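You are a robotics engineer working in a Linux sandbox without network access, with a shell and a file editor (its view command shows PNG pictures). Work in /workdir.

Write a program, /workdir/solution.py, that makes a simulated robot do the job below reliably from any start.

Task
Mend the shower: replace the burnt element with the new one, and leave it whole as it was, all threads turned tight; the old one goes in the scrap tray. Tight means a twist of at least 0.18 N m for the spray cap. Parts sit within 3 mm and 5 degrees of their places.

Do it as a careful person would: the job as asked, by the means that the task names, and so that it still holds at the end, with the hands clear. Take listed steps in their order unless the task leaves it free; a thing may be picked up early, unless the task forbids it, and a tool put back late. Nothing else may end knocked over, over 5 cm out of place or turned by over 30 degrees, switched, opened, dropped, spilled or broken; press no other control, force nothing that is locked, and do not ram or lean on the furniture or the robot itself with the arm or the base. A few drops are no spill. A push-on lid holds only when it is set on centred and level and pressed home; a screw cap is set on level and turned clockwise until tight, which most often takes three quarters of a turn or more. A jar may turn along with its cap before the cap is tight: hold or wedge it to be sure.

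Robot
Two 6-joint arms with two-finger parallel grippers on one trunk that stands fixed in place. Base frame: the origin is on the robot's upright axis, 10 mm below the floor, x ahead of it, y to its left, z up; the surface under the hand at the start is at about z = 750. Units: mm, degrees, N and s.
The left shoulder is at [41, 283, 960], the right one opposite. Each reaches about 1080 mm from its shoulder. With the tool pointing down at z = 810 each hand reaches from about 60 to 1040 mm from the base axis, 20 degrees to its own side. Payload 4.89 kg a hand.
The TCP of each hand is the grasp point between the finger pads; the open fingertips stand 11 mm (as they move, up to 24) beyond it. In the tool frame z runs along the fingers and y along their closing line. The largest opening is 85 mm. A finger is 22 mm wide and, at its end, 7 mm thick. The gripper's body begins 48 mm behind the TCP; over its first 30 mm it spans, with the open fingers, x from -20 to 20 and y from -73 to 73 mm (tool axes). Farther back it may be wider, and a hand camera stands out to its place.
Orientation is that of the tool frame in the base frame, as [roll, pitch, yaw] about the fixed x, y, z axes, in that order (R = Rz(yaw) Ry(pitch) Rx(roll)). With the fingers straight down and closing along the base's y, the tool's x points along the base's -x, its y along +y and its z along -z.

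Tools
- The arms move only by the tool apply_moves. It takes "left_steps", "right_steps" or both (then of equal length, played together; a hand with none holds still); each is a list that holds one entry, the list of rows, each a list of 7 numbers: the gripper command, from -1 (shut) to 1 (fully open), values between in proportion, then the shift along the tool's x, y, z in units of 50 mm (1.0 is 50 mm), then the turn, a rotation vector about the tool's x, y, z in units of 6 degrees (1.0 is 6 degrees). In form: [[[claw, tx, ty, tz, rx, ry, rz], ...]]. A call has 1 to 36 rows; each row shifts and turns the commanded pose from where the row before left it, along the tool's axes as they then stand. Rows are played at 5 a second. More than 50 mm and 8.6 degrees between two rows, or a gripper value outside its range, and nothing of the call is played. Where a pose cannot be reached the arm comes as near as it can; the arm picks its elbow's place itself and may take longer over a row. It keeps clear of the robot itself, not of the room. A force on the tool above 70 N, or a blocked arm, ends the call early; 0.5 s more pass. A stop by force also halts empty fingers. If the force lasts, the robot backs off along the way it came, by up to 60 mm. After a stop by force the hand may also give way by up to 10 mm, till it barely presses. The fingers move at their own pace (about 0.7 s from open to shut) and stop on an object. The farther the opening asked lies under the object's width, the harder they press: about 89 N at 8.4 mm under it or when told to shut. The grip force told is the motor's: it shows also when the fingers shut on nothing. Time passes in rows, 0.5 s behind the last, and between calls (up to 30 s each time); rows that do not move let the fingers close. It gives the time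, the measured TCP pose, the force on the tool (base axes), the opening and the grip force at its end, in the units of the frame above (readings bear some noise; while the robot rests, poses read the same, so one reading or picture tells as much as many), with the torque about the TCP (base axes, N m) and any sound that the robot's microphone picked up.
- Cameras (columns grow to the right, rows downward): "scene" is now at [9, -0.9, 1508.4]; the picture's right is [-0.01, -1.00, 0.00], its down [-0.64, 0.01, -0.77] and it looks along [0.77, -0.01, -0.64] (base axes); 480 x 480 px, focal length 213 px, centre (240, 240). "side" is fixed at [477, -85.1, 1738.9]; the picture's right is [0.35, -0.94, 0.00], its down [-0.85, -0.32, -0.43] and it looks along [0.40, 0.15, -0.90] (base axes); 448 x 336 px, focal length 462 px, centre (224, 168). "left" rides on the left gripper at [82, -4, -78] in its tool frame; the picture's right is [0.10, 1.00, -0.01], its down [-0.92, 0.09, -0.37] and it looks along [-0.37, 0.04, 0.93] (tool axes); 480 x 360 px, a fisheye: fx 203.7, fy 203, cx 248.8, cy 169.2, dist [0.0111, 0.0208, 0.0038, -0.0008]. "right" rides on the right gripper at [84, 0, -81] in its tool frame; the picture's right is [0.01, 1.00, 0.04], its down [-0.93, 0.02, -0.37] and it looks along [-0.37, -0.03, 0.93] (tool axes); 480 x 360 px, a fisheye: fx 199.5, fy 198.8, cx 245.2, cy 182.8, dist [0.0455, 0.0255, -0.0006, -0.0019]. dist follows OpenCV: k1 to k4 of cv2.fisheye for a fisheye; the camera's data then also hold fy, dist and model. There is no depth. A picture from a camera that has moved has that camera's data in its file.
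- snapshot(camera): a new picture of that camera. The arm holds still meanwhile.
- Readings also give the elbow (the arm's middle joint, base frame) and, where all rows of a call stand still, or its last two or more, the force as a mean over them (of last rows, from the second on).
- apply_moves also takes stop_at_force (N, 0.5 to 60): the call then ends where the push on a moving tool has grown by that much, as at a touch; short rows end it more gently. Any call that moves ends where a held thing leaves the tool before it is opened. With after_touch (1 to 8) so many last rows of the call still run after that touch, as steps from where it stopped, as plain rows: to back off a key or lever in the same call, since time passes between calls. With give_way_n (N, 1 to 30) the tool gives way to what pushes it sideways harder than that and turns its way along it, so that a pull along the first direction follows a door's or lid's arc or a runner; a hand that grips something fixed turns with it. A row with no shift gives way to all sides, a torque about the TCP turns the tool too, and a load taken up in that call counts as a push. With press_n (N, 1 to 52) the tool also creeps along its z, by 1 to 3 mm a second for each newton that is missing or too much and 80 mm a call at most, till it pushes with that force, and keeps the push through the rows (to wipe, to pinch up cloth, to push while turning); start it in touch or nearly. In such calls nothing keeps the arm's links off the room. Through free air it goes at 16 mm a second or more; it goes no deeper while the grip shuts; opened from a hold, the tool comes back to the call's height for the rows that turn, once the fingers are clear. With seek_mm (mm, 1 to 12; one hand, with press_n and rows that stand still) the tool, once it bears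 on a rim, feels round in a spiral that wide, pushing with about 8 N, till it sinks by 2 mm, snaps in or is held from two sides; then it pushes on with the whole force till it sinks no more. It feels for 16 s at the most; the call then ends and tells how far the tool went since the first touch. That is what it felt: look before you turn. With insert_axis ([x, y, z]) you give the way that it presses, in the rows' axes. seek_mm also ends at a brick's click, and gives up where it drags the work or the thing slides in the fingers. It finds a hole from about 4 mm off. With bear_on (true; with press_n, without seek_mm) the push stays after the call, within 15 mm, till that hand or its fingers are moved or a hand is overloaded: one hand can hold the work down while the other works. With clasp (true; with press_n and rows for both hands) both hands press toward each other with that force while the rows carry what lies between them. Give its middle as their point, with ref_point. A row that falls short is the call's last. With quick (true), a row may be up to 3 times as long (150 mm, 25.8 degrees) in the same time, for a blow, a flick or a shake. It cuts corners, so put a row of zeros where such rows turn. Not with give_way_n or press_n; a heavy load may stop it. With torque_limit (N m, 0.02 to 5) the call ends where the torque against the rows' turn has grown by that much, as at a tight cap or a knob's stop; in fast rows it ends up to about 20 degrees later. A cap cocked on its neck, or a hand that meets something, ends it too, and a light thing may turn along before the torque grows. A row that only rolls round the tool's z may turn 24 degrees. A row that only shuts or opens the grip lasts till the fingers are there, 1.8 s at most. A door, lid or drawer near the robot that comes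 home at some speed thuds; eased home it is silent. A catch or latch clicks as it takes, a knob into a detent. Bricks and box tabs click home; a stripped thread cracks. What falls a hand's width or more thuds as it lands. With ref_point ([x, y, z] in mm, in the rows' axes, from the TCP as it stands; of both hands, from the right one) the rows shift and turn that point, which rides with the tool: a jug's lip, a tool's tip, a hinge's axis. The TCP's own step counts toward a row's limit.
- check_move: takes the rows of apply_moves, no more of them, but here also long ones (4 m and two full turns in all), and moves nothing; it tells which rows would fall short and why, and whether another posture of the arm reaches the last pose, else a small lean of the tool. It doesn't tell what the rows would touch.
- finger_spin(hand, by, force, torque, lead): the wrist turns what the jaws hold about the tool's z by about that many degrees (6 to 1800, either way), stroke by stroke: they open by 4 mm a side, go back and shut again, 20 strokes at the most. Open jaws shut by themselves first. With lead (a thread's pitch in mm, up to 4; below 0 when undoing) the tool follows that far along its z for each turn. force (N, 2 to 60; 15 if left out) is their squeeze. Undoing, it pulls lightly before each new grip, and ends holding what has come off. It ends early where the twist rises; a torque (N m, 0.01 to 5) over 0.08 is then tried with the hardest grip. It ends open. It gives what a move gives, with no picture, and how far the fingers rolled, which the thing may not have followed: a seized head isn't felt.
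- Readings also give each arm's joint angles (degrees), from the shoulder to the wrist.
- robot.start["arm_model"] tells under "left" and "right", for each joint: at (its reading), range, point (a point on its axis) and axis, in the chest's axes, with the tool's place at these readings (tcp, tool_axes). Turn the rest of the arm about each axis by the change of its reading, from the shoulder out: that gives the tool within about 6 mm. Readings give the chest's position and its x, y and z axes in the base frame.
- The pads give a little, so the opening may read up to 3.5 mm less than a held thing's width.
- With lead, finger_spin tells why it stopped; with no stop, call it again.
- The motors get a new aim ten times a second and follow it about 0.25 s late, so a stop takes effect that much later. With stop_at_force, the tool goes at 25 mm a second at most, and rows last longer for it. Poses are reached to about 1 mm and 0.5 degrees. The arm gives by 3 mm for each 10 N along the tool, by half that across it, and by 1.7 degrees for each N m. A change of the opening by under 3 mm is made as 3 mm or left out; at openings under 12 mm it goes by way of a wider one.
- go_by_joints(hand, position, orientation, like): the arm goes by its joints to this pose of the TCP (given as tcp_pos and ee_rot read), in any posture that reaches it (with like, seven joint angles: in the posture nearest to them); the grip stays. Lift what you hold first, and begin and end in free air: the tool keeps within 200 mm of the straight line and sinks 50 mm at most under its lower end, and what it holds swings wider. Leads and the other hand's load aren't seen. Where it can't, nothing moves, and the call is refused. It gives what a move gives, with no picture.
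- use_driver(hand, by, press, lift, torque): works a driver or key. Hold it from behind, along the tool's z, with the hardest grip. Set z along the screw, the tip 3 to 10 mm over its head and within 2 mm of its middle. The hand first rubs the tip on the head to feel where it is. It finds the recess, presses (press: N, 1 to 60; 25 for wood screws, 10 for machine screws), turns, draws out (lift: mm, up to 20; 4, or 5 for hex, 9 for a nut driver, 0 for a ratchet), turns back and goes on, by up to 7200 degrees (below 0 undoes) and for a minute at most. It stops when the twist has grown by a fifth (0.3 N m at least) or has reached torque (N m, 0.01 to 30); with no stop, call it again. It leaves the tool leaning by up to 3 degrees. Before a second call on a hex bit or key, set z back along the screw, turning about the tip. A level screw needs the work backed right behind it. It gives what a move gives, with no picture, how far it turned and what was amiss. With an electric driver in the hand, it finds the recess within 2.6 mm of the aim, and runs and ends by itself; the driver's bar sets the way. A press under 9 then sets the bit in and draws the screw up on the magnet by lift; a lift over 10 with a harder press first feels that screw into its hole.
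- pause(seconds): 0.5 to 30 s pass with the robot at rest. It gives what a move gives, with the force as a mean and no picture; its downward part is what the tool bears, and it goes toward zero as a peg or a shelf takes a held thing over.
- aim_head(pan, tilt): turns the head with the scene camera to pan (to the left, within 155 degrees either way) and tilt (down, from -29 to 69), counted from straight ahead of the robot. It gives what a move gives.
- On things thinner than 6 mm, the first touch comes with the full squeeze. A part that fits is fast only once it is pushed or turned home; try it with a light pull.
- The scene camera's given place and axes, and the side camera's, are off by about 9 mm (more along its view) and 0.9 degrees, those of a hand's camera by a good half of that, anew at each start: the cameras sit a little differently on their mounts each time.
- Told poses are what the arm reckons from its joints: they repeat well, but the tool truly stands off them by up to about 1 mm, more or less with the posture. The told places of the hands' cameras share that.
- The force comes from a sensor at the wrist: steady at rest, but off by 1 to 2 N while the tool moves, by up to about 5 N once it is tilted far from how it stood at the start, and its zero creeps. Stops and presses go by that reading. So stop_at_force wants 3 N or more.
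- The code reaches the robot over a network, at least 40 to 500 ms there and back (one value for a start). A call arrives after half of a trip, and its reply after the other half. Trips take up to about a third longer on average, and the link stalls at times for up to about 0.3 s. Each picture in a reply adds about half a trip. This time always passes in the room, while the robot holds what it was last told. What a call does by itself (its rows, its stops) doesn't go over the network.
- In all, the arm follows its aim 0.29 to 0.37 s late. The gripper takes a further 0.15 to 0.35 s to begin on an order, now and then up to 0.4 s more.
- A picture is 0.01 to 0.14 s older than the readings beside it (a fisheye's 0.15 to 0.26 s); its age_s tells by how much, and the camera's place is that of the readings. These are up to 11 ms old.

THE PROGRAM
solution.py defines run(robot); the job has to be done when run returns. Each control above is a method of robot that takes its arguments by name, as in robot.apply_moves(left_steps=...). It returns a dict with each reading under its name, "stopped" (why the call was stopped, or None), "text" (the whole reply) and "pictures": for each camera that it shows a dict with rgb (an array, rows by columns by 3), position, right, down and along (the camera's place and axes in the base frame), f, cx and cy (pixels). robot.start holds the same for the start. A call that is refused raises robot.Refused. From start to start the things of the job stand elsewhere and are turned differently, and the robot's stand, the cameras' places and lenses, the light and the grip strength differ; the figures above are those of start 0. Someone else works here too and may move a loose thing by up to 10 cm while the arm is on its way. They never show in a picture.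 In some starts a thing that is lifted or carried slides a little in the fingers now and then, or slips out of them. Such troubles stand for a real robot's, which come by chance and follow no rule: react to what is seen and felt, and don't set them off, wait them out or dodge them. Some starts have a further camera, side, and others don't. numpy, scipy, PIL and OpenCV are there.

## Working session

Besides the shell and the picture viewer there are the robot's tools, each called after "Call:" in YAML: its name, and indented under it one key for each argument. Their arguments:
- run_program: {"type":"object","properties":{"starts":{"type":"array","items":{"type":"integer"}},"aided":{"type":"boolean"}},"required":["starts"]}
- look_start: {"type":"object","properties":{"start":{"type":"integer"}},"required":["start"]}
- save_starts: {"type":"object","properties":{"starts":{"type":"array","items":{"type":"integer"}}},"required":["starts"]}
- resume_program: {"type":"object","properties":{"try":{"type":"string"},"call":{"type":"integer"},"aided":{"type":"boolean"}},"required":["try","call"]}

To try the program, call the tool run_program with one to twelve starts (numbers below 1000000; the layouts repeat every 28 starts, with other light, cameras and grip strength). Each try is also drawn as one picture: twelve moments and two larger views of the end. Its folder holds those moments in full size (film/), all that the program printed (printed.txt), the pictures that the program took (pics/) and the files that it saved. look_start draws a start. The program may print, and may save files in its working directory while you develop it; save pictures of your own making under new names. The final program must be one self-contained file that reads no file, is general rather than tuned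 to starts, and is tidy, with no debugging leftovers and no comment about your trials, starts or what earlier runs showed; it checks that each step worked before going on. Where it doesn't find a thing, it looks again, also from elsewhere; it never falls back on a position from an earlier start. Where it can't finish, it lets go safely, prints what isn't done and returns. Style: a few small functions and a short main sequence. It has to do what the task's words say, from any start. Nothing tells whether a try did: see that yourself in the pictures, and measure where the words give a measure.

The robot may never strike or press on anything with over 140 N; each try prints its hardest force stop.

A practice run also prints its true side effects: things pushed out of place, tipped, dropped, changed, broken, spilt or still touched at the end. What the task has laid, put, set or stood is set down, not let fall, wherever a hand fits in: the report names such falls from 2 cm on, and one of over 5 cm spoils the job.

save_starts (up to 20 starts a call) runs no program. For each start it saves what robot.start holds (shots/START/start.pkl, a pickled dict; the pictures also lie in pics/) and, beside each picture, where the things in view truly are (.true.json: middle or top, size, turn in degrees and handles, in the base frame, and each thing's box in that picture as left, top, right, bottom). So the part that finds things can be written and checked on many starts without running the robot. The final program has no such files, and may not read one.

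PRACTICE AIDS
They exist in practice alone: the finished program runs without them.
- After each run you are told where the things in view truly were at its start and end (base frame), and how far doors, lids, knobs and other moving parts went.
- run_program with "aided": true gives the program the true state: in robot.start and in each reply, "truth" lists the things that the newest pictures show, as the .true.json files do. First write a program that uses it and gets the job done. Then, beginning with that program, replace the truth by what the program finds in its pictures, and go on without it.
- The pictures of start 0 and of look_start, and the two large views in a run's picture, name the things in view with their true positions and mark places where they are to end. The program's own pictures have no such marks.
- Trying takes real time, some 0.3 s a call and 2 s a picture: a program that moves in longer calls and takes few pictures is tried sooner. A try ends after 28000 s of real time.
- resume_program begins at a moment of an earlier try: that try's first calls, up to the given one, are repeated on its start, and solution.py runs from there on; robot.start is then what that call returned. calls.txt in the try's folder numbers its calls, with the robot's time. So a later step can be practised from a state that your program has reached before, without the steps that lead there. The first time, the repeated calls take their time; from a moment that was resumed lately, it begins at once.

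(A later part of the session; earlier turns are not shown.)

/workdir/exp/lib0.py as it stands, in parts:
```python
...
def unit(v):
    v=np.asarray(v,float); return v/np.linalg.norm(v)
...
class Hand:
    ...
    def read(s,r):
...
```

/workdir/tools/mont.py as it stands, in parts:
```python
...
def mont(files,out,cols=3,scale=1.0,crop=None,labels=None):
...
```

```bash
cd /workdir; ls; cat src/a_geom.py; cat exp/lib0.py; cat exp/e9.py; ls runs; cat tools/mont.py
```

```text
exp
pics
runs
shots
solution.py
src
start0
tools
v
"""Mend the electric shower: open it, swap the heating element, close it again."""
import itertools

import cv2
import numpy as np
from scipy import ndimage
from scipy.optimize import least_squares
from scipy.spatial.transform import Rotation

X, Y, Z = np.eye(3)
norm = np.linalg.norm


class Trouble(Exception):
    """A step did not work."""


# ---------------------------------------------------------------- geometry

def unit(v):
    v = np.asarray(v, float)
    return v / np.maximum(norm(v, axis=-1, keepdims=True), 1e-9)


def turn(axis, degrees):
    return Rotation.from_rotvec(unit(axis) * np.radians(degrees)).as_matrix()


def heading(v):
    return np.degrees(np.arctan2(v[1], v[0]))


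def level(degrees):
    return turn(Z, degrees) @ X


def wrap(angle, period=360.):
    return (angle + period / 2) % period - period / 2


def down(yaw=0., lean=0., toward=0.):
    """Tool axes with the fingers down, their tips leant toward a heading."""
    return turn(level(toward - 90), lean) @ turn(Z, yaw) @ np.diag([-1., 1., -1.])


def frame(x, z):
    """Tool axes with the given z and an x as near as can be to the given one."""
    y = unit(np.cross(z, x))
    return np.column_stack([np.cross(y, unit(z)), y, unit(z)])


def at_height(p, z):
    return np.array([p[0], p[1], z], float)


def between(a, b, step=40., swing=8.):
    """The poses that lead from pose a (left out) to pose b."""
    spin = Rotation.from_matrix(a[1].T @ b[1]).as_rotvec()
    n = int(max(norm(b[0] - a[0]) / step, np.degrees(norm(spin)) / swing)) + 1
    t = np.arange(1, n + 1)[:, None] / n
    return a[0] + t * (b[0] - a[0]), a[1] @ Rotation.from_rotvec(t * spin).as_matrix()


def arm_posture(side, p, R):
    """Elbow-up postures for tool poses (side: 1 left, -1 right).

    Gives the slack (negative out of reach or beyond a joint's range), the corner
    points of the links and the joint angles."""
    base = np.array([60., 420. * side, 960.])
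    tx, tz = R[:, :, 0], R[:, :, 2]
    wrist3 = p - 242 * tz
    d = wrist3 - base
    far = np.maximum(norm(d[:, :2], axis=1), 135)
    pan = np.arctan2(d[:, 1], d[:, 0]) + side * np.arcsin(134 / far)
    u = np.column_stack([np.cos(pan), np.sin(pan), 0 * pan])
    v = np.cross(Z, u)
    a = unit(np.cross(tz, v))
    wrist2 = wrist3 - 100 * a
    out, up = np.sum((wrist2 - base) * u, 1), wrist2[:, 2] - base[2]
    span = np.hypot(out, up)
    bend = np.arccos(np.clip((span ** 2 - 425 ** 2 - 392.2 ** 2) / (2 * 425 * 392.2), -1, 1))
    lift = np.arctan2(out, up) - np.arctan2(392.2 * np.sin(bend), 425 + 392.2 * np.cos(bend))
    elbow = base + 425 * (np.sin(lift)[:, None] * u + np.cos(lift)[:, None] * Z)
    pitch = lift + bend + np.arctan2(a[:, 2], np.sum(a * u, 1))
    sway = np.arccos(np.clip(-side * np.sum(tz * v, 1), -1, 1))
    roll = side * np.arctan2(np.sum(np.cross(a, tx) * tz, 1), -np.sum(a * tx, 1))
    q = np.degrees(np.column_stack([-side * pan, lift, bend, pitch, sway, roll]))
    slack = np.min([816.5 - span, 150 - q[:, 2], 150 - abs(q[:, 3] - 103), 70 - abs(q[:, 4] - 90),
                    171 - abs(q[:, 5]), far - 260], axis=0)
    links = np.stack([base - 138 * side * v, elbow - 138 * side * v, elbow,
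                      wrist2 + 134 * side * v, wrist2, wrist3], axis=1)
    return slack, links, q
import numpy as np, cv2, pickle, json, time
from scipy.spatial.transform import Rotation as Rot

def unit(v):
    v=np.asarray(v,float); return v/np.linalg.norm(v)
def rot(axis,deg): return Rot.from_rotvec(unit(axis)*np.radians(deg)).as_matrix()
X,Y,Z=np.eye(3)
def down(yaw=0.): return rot(Z,yaw)@np.diag([-1.,1,-1])

class Hand:
    def __init__(s,robot,name):
        s.robot=robot; s.name=name; s.claw=1.; s.truth={}; s.read(robot.start)
        if s.width<83: s.claw=-1. if s.grip>5 else s.width/42.5-1
    def read(s,r):
        n=s.name; s.last=r
        s.p=np.array(r[n+'_tcp_pos']); s.R=Rot.from_euler('xyz',r[n+'_ee_rot'],degrees=True).as_matrix()
        s.F=np.array(r[n+'_contact_force']); s.T=np.array(r[n+'_torque']); s.width=r[n+'_gripper_width']; s.grip=r[n+'_grasp_force']; s.q=r[n+'_joint angles']
        t=r.get('truth')
        if t:
            if isinstance(t,dict): t=t.get('things',[])
            for x in t: s.truth[x['name']]=x
        return r
    def show(s,tag=''):
        r=s.last
        extra=[l for l in r['text'].split('\n') if not l.startswith(('left_','right_','chest','head ','time_s','left joints','right joints','hardest','stops so','stopped in'))]
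        print(f"{tag} t={r['time_s']} p={s.p} rot={r[s.name+'_ee_rot']} F={s.F} T={s.T} w={s.width} g={s.grip} stop={str(r['stopped'])[:70]}",extra)
    def rows(s,p,R=None,step=40,turn=8,claw=None):
        R=s.R if R is None else R; p=np.asarray(p,float)
        rv=Rot.from_matrix(s.R.T@R).as_rotvec()
        n=max(1,int(np.ceil(max(np.linalg.norm(p-s.p)/step,np.degrees(np.linalg.norm(rv))/turn))))
        if claw is not None: s.claw=claw
        out=[];Rc=s.R
        for i in range(n):
            out.append([s.claw,*(Rc.T@(p-s.p)/n/50),*(np.degrees(rv)/n/6)]); Rc=Rc@Rot.from_rotvec(rv/n).as_matrix()
        return [[float(v) for v in r] for r in out]
    def play(s,rows,**k):
        for i in range(0,len(rows),36):
            r=s.read(s.robot.apply_moves(**{s.name+'_steps':[rows[i:i+36]]},**k))
            if r['stopped']: break
        return r
    def go(s,p,R=None,step=40,turn=8,claw=None,rest=0,**k):
        rows=s.rows(p,R,step,turn,claw)
        r=s.play(rows+[[s.claw,0,0,0,0,0,0]]*rest,**k); s.show(f'go {np.round(p,1)}'); return r
    def jaw(s,w,n=1):
        s.claw=float(np.clip(w/42.5-1,-1,1)); r=s.play([[s.claw,0,0,0,0,0,0]]*n); s.show(f'jaw {w}'); return r
    def snap(s,cam=None):
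        r=s.robot.snapshot(camera=cam or s.name)
        t=r.get('truth')
        if t:
            if isinstance(t,dict): t=t.get('things',[])
            for x in t: s.truth[x['name']]=x
        return r['pictures'][cam or s.name]

np.set_printoptions(suppress=True)
def frame(x,z):
    y=unit(np.cross(z,x)); return np.column_stack([np.cross(y,unit(z)),y,unit(z)])
def tr(h,name,cam=None):
    h.snap(cam); t=h.truth.get(name); print('   TRUE',name,t and (t['centre'],t['yaw'],t['tilt'],t['foot_top_z'])); return t
def both(robot,L,R,pl,pr):
    a=L.rows(*pl); b=R.rows(*pr); n=max(len(a),len(b))+1
    a+=[[L.claw,0,0,0,0,0,0]]*(n-len(a)); b+=[[R.claw,0,0,0,0,0,0]]*(n-len(b))
    r=robot.apply_moves(left_steps=[a],right_steps=[b]); L.read(r); R.read(r); L.show(); R.show()
def dn(yaw=0,lean=0,toward=0): return rot(rot(Z,toward-90)@X,lean)@down(yaw)
SURVEY=[(640,130,1120,25,0,0),(810,150,1100,0,-8,0),(880,300,1100,-90,15,0),(900,480,1110,-140,20,0),(700,540,1130,-70,15,90),(560,400,1150,-20,15,-90)]
def run(robot):
    R=Hand(robot,'right'); L=Hand(robot,'left'); data=[]
    for c,p in robot.start['pictures'].items():
        h={'left':L,'right':R}.get(c); data.append(dict(tag='start',cam=c,pic=p,p=h and h.p,R=h and h.R,w=85))
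    def snap(h,tag): data.append(dict(tag=tag,cam=h.name,pic=h.snap(),p=h.p,R=h.R,w=h.width))
    for x,y,z,yaw,lean,tw in SURVEY:
        both(robot,L,R,([x,y,z],dn(yaw,lean,tw)),([x,-y,z],dn(-yaw,lean,-tw))); snap(L,'survey'); snap(R,'survey')
    T={**L.truth,**R.truth}
    cap=np.array(T['spray cap']['centre']); top=T['spray cap']['foot_top_z'][1]
    W=L if cap[1]>0 else R; s=1 if cap[1]>0 else -1
    hd=np.degrees(np.arctan2(cap[1]-420*s,cap[0]-60))
    W.go([cap[0],cap[1],1070],dn(0,22,hd)); snap(W,'high')
    W.go([cap[0],cap[1],top+70],dn(0,6,hd)); snap(W,'mid')
    for yaw in (0,45,-45):
        W.go([cap[0],cap[1],top+30],dn(yaw),rest=1); snap(W,'cap')
    T={**L.truth,**R.truth}
    pickle.dump((data,T),open('data.pkl','wb'))
003_start3
004_start3
005_start3
006_start3
008_start3
009_start3
010_start3
011_start3
012_start0
012_start12
012_start17
012_start18
012_start20
012_start24
012_start26
012_start27
012_start4
012_start5
012_start7
012_start9
import cv2,sys,numpy as np
def mont(files,out,cols=3,scale=1.0,crop=None,labels=None):
    ims=[]
    for i,f in enumerate(files):
        im=cv2.imread(f) if isinstance(f,str) else f
        if crop: im=im[crop[1]:crop[3],crop[0]:crop[2]]
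        im=cv2.resize(im,None,fx=scale,fy=scale,interpolation=cv2.INTER_CUBIC)
        lab=labels[i] if labels else (f[-28:] if isinstance(f,str) else str(i))
        cv2.putText(im,str(lab),(3,14),0,0.45,(0,0,0),3);cv2.putText(im,str(lab),(3,14),0,0.45,(0,255,255),1)
        ims.append(im)
    h=max(i.shape[0] for i in ims);w=max(i.shape[1] for i in ims)
    rows=(len(ims)+cols-1)//cols
    M=np.zeros((rows*h,cols*w,3),np.uint8)
    for k,im in enumerate(ims):
        M[k//cols*h:k//cols*h+im.shape[0],k%cols*w:k%cols*w+im.shape[1]]=im
    cv2.imwrite(out,M)
if __name__=='__main__':
    import argparse
    p=argparse.ArgumentParser();p.add_argument('out');p.add_argument('files',nargs='+');p.add_argument('-c',type=int,default=3);p.add_argument('-s',type=float,default=1);p.add_argument('-r',type=int,nargs=4)
    a=p.parse_args();mont(a.files,a.out,a.c,a.s,a.r)
```

```bash
cd /workdir; cat > tools/show_survey.py <<'E'
import pickle,sys,numpy as np
sys.path.insert(0,'tools')
from mont import mont
s=sys.argv[1]
data,T=pickle.load(open(f'runs/012_start{s}/data.pkl','rb'))
for k,v in T.items(): print(k,v['centre'],v.get('size'),v['yaw'],v['tilt'],v['foot_top_z'])
ims=[np.ascontiguousarray(d['pic']['rgb'][:,:,::-1]) for d in data]
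lab=[f"{i} {d['tag']} {d['cam']}" for i,d in enumerate(data)]
idx=[i for i,d in enumerate(data) if d['tag']!='start' or d['cam'] in('left','right')]
mont([ims[i] for i in idx],f'v/sv{s}.png',4,1.0,None,[lab[i] for i in idx])
E
python3 tools/show_survey.py 0; ls runs/012_start0; python3 -c "
import pickle
data,T=pickle.load(open('runs/012_start0/data.pkl','rb'))
print(T['spray cap']); print([(d['tag'],d['cam']) for d in data])"
```

```text
new element [801.0, -132.0, 762.0] [27.0, 27.0, 59.0] -89.0 92 [746.0, 779.0]
spray cap [856.0, 72.0, 856.0] [57.0, 57.0, 64.0] -61.0 0 [824.0, 888.0]
calls.txt
data.pkl
film
film.png
pics
printed.txt
solution.py
{'name': 'spray cap', 'centre': [856.0, 72.0, 856.0], 'size': [57.0, 57.0, 64.0], 'yaw': -61.0, 'tilt': 0, 'foot_top_z': [824.0, 888.0]}
[('start', 'scene'), ('start', 'right'), ('start', 'left'), ('start', 'side'), ('survey', 'left'), ('survey', 'right'), ('survey', 'left'), ('survey', 'right'), ('survey', 'left'), ('survey', 'right'), ('survey', 'left'), ('survey', 'right'), ('survey', 'left'), ('survey', 'right'), ('survey', 'left'), ('survey', 'right'), ('high', 'left'), ('mid', 'left'), ('cap', 'left'), ('cap', 'left'), ('cap', 'left')]Traceback (most recent call last):
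  File "/workdir/tools/show_survey.py", line 6, in <module>
    for k,v in T.items(): print(k,v['centre'],v.get('size'),v['yaw'],v['tilt'],v['foot_top_z'])
                                  ~^^^^^^^^^^
KeyError: 'centre'
```

View /workdir/v/sv0.png

```text
The path /workdir/v/sv0.png does not exist. Please provide a valid path.
```

```bash
cd /workdir; sed -i "s/^for k,v in T.items.*/for k,v in T.items(): print(v)/" tools/show_survey.py; python3 tools/show_survey.py 0
```

```text
{'name': 'new element', 'centre': [801.0, -132.0, 762.0], 'size': [27.0, 27.0, 59.0], 'yaw': -89.0, 'tilt': 92, 'foot_top_z': [746.0, 779.0]}
{'name': 'spray cap', 'centre': [856.0, 72.0, 856.0], 'size': [57.0, 57.0, 64.0], 'yaw': -61.0, 'tilt': 0, 'foot_top_z': [824.0, 888.0]}
{'name': 'scrap', 'top': [847.0, 329.0, 754.0], 'size': [144.0, 96.0], 'yaw': -89.0}
{'name': 'hair cream tub', 'centre': [635.0, 282.0, 825.0], 'size': [134.0, 134.0, 151.0], 'yaw': 86.0, 'tilt': 0, 'foot_top_z': [750.0, 901.0]}
{'name': 'citric acid beaker', 'centre': [666.0, -12.0, 795.0], 'size': [68.0, 66.0, 90.0], 'yaw': -134.0, 'tilt': 0, 'foot_top_z': [750.0, 840.0]}
{'name': 'wooden block', 'centre': [882.0, -241.0, 760.0], 'size': [62.0, 52.0, 21.0], 'yaw': -134.0, 'tilt': 0, 'foot_top_z': [750.0, 770.0]}
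{'name': 'leaflet', 'centre': [1073.0, -42.0, 881.0], 'size': [416.0, 191.0, 263.0], 'yaw': -88.0, 'tilt': 0, 'foot_top_z': [750.0, 1012.0]}
{'name': 'scrap tray', 'centre': [847.0, 329.0, 765.0], 'size': [151.0, 102.0, 31.0], 'yaw': -89.0, 'tilt': 0, 'foot_top_z': [750.0, 781.0]}
{'name': 'cotton pad pack', 'centre': [899.0, 614.0, 842.0], 'size': [50.0, 40.0, 185.0], 'yaw': 173.0, 'tilt': 0, 'foot_top_z': [750.0, 935.0]}
```

View /workdir/v/sv0.png

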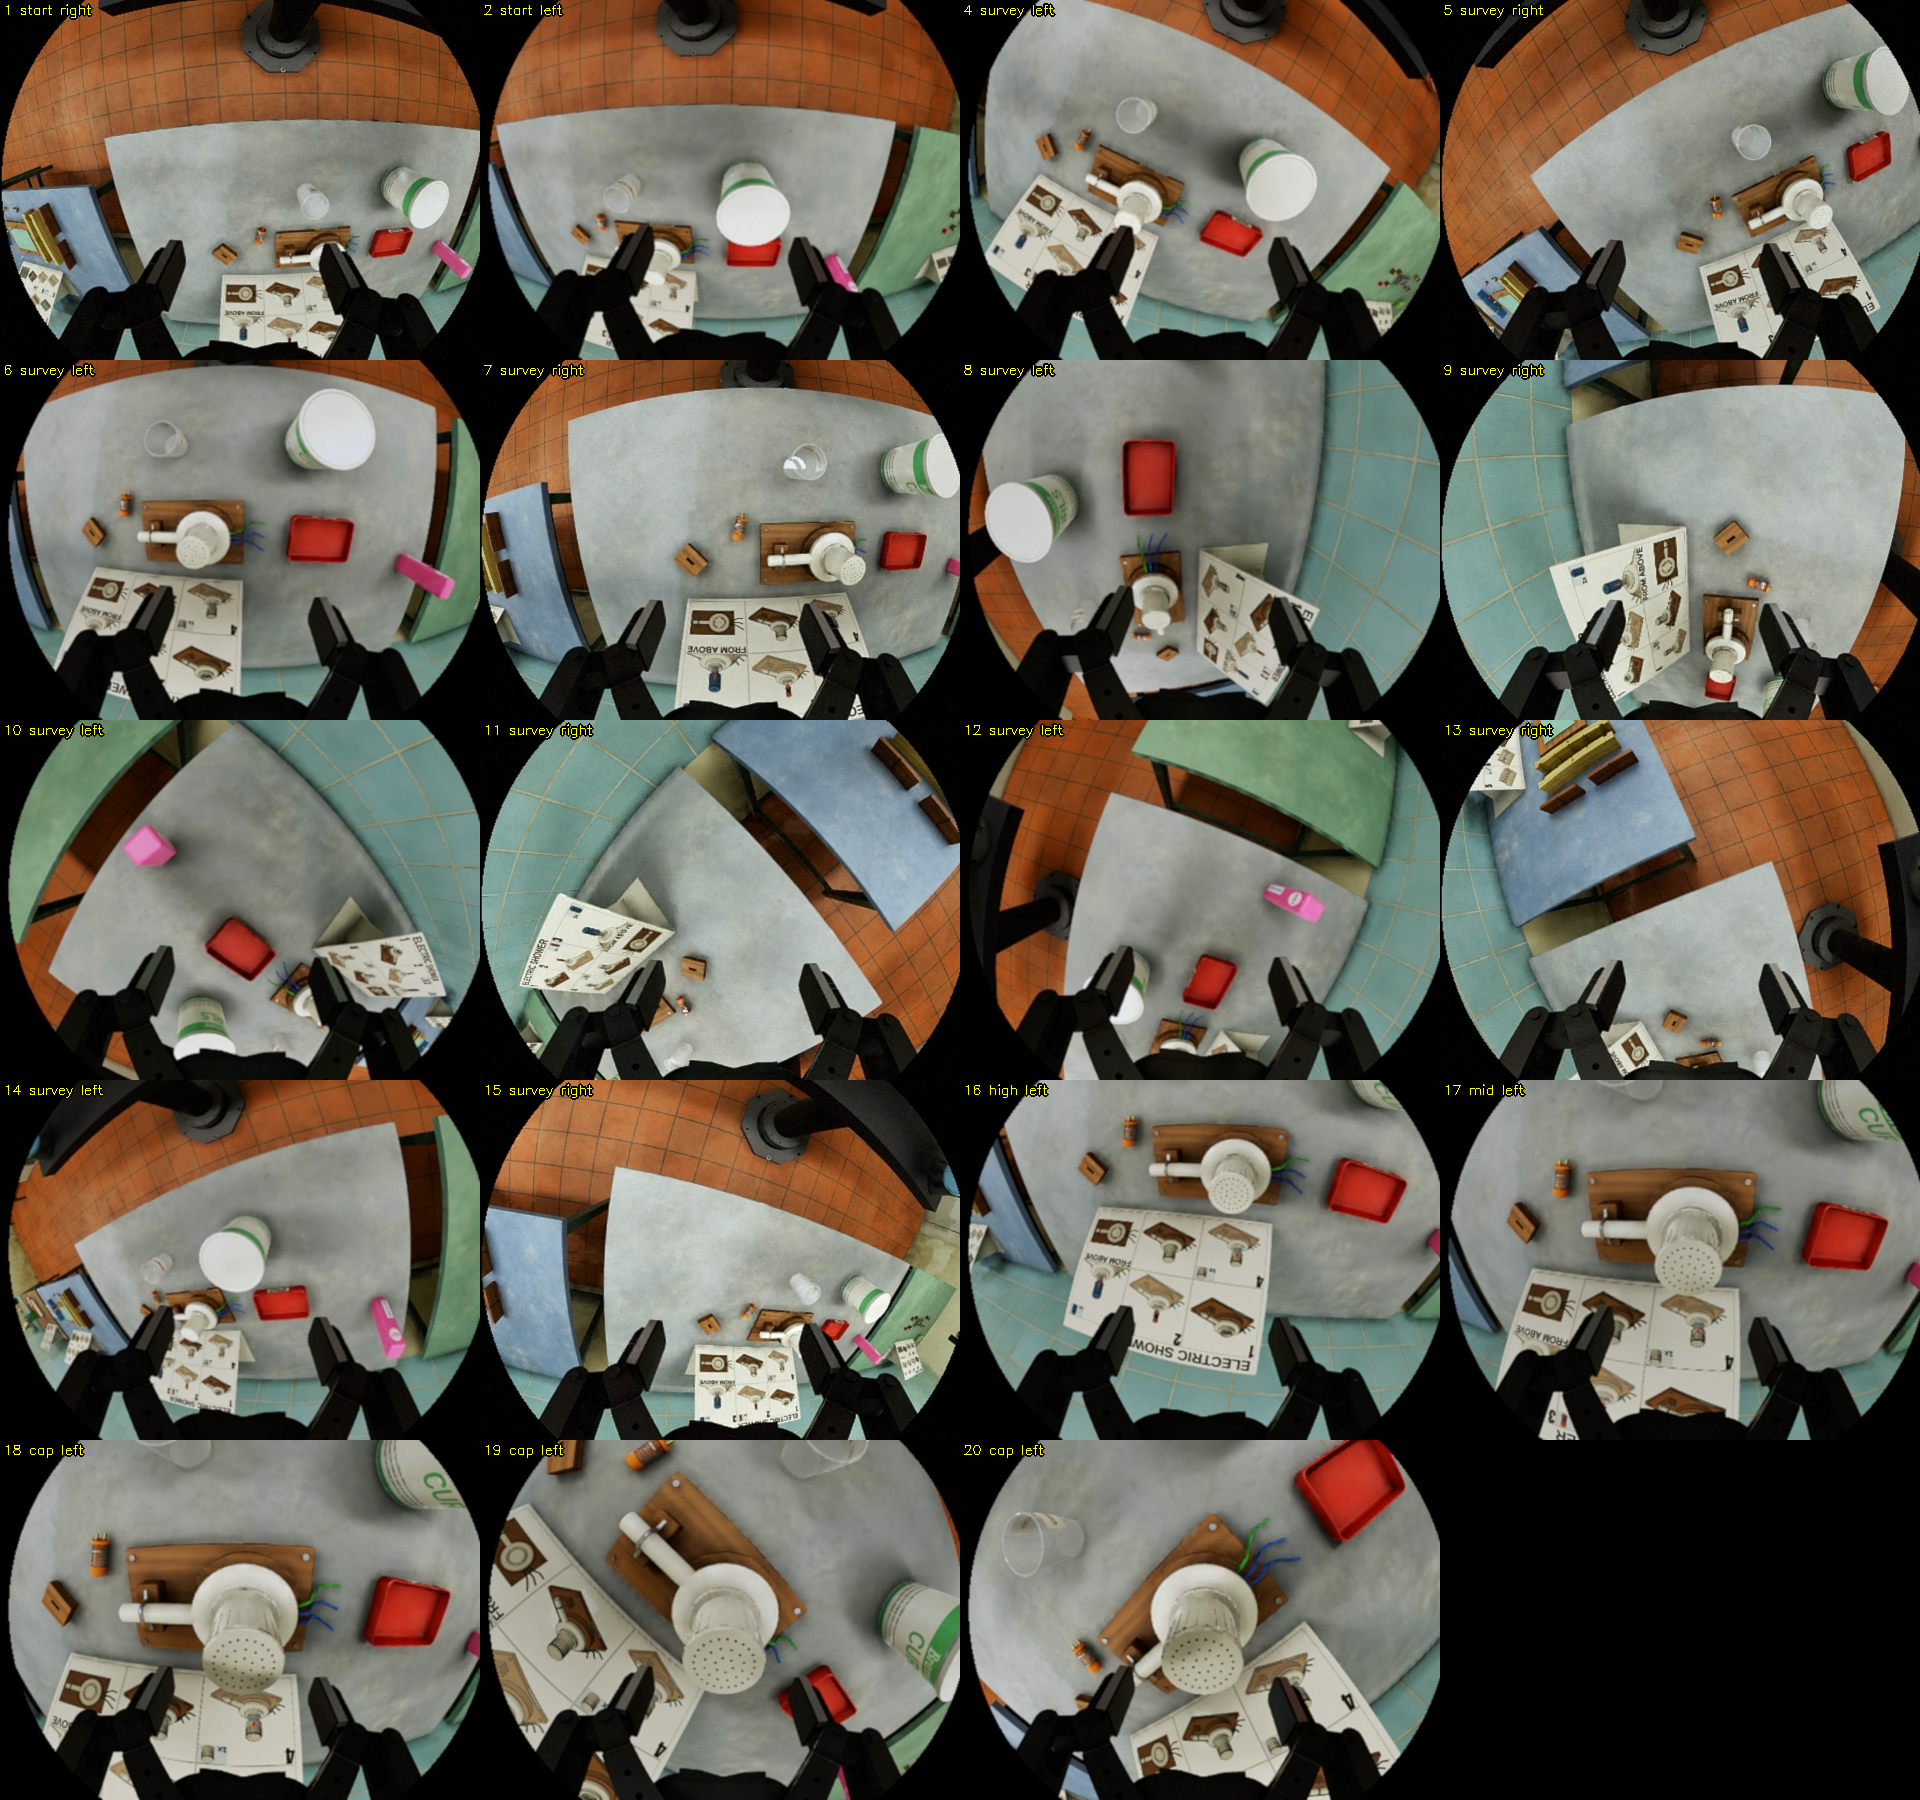

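```bash
cd /workdir; cat > src/b_view.py <<'E'


# ---------------------------------------------------------------- cameras

class View:
    """A picture of a hand's fisheye camera; mount is that camera's shared correction."""

    def __init__(self, picture, mount):
        self.rgb = np.ascontiguousarray(picture['rgb'], np.uint8)
        self.mount = mount
        self.told_place = np.array(picture['position'], float)
        told = np.column_stack([picture['right'], picture['down'], picture['along']])
        self.told_axes = Rotation.from_matrix(told).as_matrix()
        self.focal = np.array([picture['f'], picture['fy']])
        self.centre = np.array([picture['cx'], picture['cy']]) + PIXEL_SHIFT
        self.dist = np.r_[np.array(picture['dist'])[::-1], 1.]

    @property
    def place(self):
        return self.told_place + self.told_axes @ self.mount[:3]

    @property
    def axes(self):
        return self.told_axes @ Rotation.from_rotvec(np.radians(self.mount[3:6])).as_matrix()

    def project(self, points):
        local = (np.asarray(points) - self.place) @ self.axes
        off = np.maximum(norm(local[..., :2], axis=-1), 1e-9)
        angle = np.minimum(np.arctan2(off, local[..., 2]), 1.6)
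        scale = angle * np.polyval(self.dist, angle ** 2) / off
        return local[..., :2] * scale[..., None] * self.focal + self.centre

    def bearings(self, pixels):
        """Unit rays in the camera's own axes."""
        flat = (np.asarray(pixels, float) - self.centre) / self.focal
        table = np.linspace(0, 1.6, 1601)
        angle = np.interp(norm(flat, axis=-1), table * np.polyval(self.dist, table ** 2), table)[..., None]
        return np.concatenate([unit(flat) * np.sin(angle), np.cos(angle)], axis=-1)

    def rays(self, pixels):
        return self.bearings(pixels) @ self.axes.T
E
cat > tools/dev.py <<'E'
import pickle,glob,sys,os,time
sys.path.insert(0,'/workdir/tools')
from mont import mont
def load_src(g,upto='z'):
    for f in sorted(glob.glob('/workdir/src/*.py')):
        if os.path.basename(f)[0]<=upto: exec(compile(open(f).read(),f,'exec'),g)
STARTS=[0,4,5,7,9,12,17,18,20,24,26,27]
def survey(s): return pickle.load(open(f'/workdir/runs/012_start{s}/data.pkl','rb'))
import numpy as np
np.set_printoptions(suppress=True,precision=2,linewidth=160)
E
cat > exp/c1.py <<'E'
import sys; sys.path.insert(0,'tools')
from dev import *
PIXEL_SHIFT=0
load_src(globals(),'b')
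sift=cv2.SIFT_create(contrastThreshold=0.02,enable_precise_upscale=True)
def feats(v):
    g=cv2.cvtColor(v.rgb,cv2.COLOR_RGB2GRAY)
    dark=cv2.morphologyEx((cv2.GaussianBlur(v.rgb,(0,0),1).max(2)<35).astype(np.uint8),cv2.MORPH_OPEN,np.ones((7,7)))
    mask=255*(1-cv2.dilate(dark,np.ones((15,15))))
    k,d=sift.detectAndCompute(g,mask)
    v.px=np.array([a.pt for a in k]); v.sz=np.array([a.size for a in k]); v.desc=np.sqrt(d/d.sum(1,keepdims=True))
def meet(a,ra,b,rb):
    n=np.cross(ra,rb); nn=np.maximum(np.sum(n*n,-1),1e-9); d=b-a
    ta=np.sum(np.cross(d,rb)*n,-1)/nn; tb=np.sum(np.cross(d,ra)*n,-1)/nn
    gap=np.sum(d*n,-1)/np.sqrt(nn)
    return (a+ta[...,None]*ra+b+tb[...,None]*rb)/2,ta,tb,gap
def match(a,b):
    S=a.desc@b.desc.T
    j=S.argmax(1); i=np.arange(len(j)); best=S[i,j]; mutual=S.argmax(0)[j]==i
    S[i,j]=0; second=S.max(1)
    ok=mutual&((1-best)<0.6*(1-second))
    i,j=i[ok],j[ok]
    P,ta,tb,gap=meet(a.place,a.rays(a.px[i]),b.place,b.rays(b.px[j]))
    ok=(ta>80)&(tb>80)&(ta<2000)&(tb<2000)&(abs(gap)<12+0.02*np.hypot(ta,tb))
    return i[ok],j[ok]
if __name__=='__main__':
  for s in STARTS:
    data,T=survey(s); t0=time.time()
    M={'left':np.zeros(6),'right':np.zeros(6)}
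    V=[]
    for d in data:
        if d['cam'] in M: v=View(d['pic'],M[d['cam']]); v.cam=d['cam']; v.tag=d['tag']; feats(v); v.f0=v.focal.copy(); v.c0=v.centre.copy(); V.append(v)
    pairs=[]
    for a,b in itertools.combinations(V,2):
        i,j=match(a,b)
        if len(i)>=8: pairs.append((a,b,i,j))
    def res(x,intr):
        M['left'][:]=x[:6]; M['right'][:]=x[6:12]
        for v in V:
            e=(x[12:15] if v.cam=='left' else x[15:18])*intr
            v.focal=v.f0*(1+e[0]/200); v.centre=v.c0+e[1:]
            v.r=v.rays(v.px); v.pl=v.place
        out=[]
        for a,b,i,j in pairs:
            P,ta,tb,gap=meet(a.pl,a.r[i],b.pl,b.r[j]); out.append(gap/np.hypot(ta,tb)*200/0.3)
        return np.concatenate(out+[x/np.r_[[5]*3,[.5]*3,[5]*3,[.5]*3,[3]*6]])
    for intr in (0,1):
        x=np.zeros(18)
        for fs in (5,1):
            r=least_squares(res,x,loss='cauchy',f_scale=fs,args=(intr,),max_nfev=15); x=r.x
        print(s,len(r.fun),'med0 %.2f med %.3f'%(np.median(abs(res(0*x,0)))*.3,np.median(abs(r.fun))*.3),x,'%.1fs'%(time.time()-t0))
E
python3 exp/c1.py
```

```text
0 2958 med0 0.45 med 0.208 [-0.54  0.03 -4.82  0.38  0.1   0.23 -3.99  3.6  -0.19  0.54  0.34  0.08  0.    0.    0.    0.    0.    0.  ] 3.0s
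0 2958 med0 0.45 med 0.206 [-0.83 -0.3  -5.61  0.63 -0.29  0.3  -4.1   3.05 -1.04  0.78  0.22  0.07  0.36 -1.52 -1.07  0.16 -0.44 -1.02] 5.3s
4 3090 med0 0.86 med 0.219 [ 2.82  3.27  5.06 -0.29  0.31 -0.13 -0.36  1.08  2.38 -0.34  0.58  0.02  0.    0.    0.    0.    0.    0.  ] 3.0s
4 3090 med0 0.86 med 0.220 [ 2.88  3.23  4.93 -0.18  0.4  -0.12 -0.53  0.63  1.27 -0.33  0.31  0.05  0.07  0.38 -0.46  0.36 -1.04 -0.25] 5.5s
5 3552 med0 1.60 med 0.223 [ 1.48 -2.12 -8.7   0.05  0.67  0.13  0.39  6.29 -9.28 -0.56  0.55  0.23  0.    0.    0.    0.    0.    0.  ] 3.8s
5 3552 med0 1.60 med 0.216 [ 1.42 -2.73 -9.14  0.39  0.65  0.14  0.39  5.7  -8.93 -0.31  0.41  0.18  0.14 -0.09 -1.43 -0.15 -0.52 -1.23] 6.6s
7 3098 med0 0.57 med 0.212 [ -2.82   0.77 -11.88  -0.21   0.22  -0.01  -0.78   2.89  -1.07   0.04  -0.09   0.1    0.     0.     0.     0.     0.     0.  ] 3.4s
7 3098 med0 0.57 med 0.210 [ -3.78   0.07 -12.07  -0.07   0.11   0.03  -1.07   2.31  -1.42   0.37  -0.29   0.12   0.03  -0.73  -0.77   0.11  -0.92  -1.49] 6.5s
9 3384 med0 0.67 med 0.193 [-3.66  1.84 -0.82  0.22 -0.38 -0.38  2.8  -0.92  5.28 -0.36 -0.21 -0.16  0.    0.    0.    0.    0.    0.  ] 3.4s
9 3384 med0 0.67 med 0.192 [-3.67  1.57 -1.2   0.21 -0.28 -0.4   2.88 -1.39  3.93 -0.21 -0.09 -0.18  0.04  0.39 -0.06  0.47  0.47 -0.8 ] 6.2s
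12 3929 med0 0.53 med 0.201 [ 2.35  1.1   4.95  0.33  0.11 -0.87 -1.29  4.33  3.18  0.31 -0.05 -0.25  0.    0.    0.    0.    0.    0.  ] 4.3s
12 3929 med0 0.53 med 0.198 [ 2.31  0.64  3.23  0.33 -0.02 -0.85 -1.81  3.57  2.17  0.46 -0.41 -0.21  0.62 -0.47 -0.3   0.26 -1.56 -0.89] 7.5s
17 3486 med0 0.94 med 0.193 [ 1.28 -4.36 -1.62  0.26 -0.12  0.41  1.9   0.57 -8.03 -0.1   0.36 -0.32  0.    0.    0.    0.    0.    0.  ] 3.6s
17 3486 med0 0.94 med 0.191 [ 0.79 -4.32 -2.29  0.28 -0.17  0.42  1.53  0.47 -7.8   0.01  0.15 -0.3   0.16 -0.33 -0.11 -0.04 -0.87 -0.46] 6.3s
18 4197 med0 0.82 med 0.238 [-0.33 -0.95  5.33 -0.36 -0.26  0.79 -1.23 -1.72 -5.43 -0.44 -0.1   0.62  0.    0.    0.    0.    0.    0.  ] 3.9s
18 4197 med0 0.82 med 0.222 [-0.83 -1.48  2.8  -0.11 -0.7   0.82 -3.61 -2.3  -8.71 -0.49 -0.81  0.69  0.98 -1.85 -1.28  0.74 -3.46 -0.01] 7.3s
20 3055 med0 1.01 med 0.223 [  0.64   3.42  -4.02   0.07   0.51  -0.06  -0.82   2.58 -11.18  -0.76  -0.26  -0.21   0.     0.     0.     0.     0.     0.  ] 4.0s
20 3055 med0 1.01 med 0.215 [  0.11   3.14  -3.54   0.28   0.36  -0.02  -1.06   2.62 -10.1   -0.67  -0.48  -0.2   -0.16  -0.74  -0.83  -0.38  -0.88  -0.31] 9.0s
24 2912 med0 1.22 med 0.235 [ 6.52 -1.46 -6.28 -0.04  0.01  0.39  3.16 -3.06 -6.01 -0.66  0.37  0.08  0.    0.    0.    0.    0.    0.  ] 3.2s
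24 2912 med0 1.22 med 0.227 [ 5.99 -1.79 -8.79 -0.04 -0.13  0.4   2.96 -3.38 -7.07 -0.46  0.1   0.11  0.66 -0.63 -0.18  0.52 -1.08 -1.03] 5.9s
26 3012 med0 0.68 med 0.253 [  0.5    2.44 -10.88  -0.2   -0.15  -0.22   0.01   1.18  -4.11  -0.58   0.39   0.15   0.     0.     0.     0.     0.     0.  ] 3.7s
26 3012 med0 0.68 med 0.242 [ 0.06  2.27 -9.81 -0.12 -0.49 -0.19 -1.13  1.17 -2.09 -0.45  0.03  0.13 -0.45 -1.36 -0.22 -0.55 -1.74 -0.5 ] 6.5s
27 2501 med0 0.62 med 0.219 [ 2.3   1.96  0.16  0.15  0.38 -0.35 -0.69 -2.86 -1.45 -0.41 -0.3   0.21  0.    0.    0.    0.    0.    0.  ] 3.3s
27 2501 med0 0.62 med 0.218 [ 1.62  1.49 -2.59 -0.13  0.08 -0.43 -0.66 -2.83 -2.72 -0.59 -0.28  0.23  1.01 -1.21  0.96  0.47  0.08  0.65] 6.3s
```

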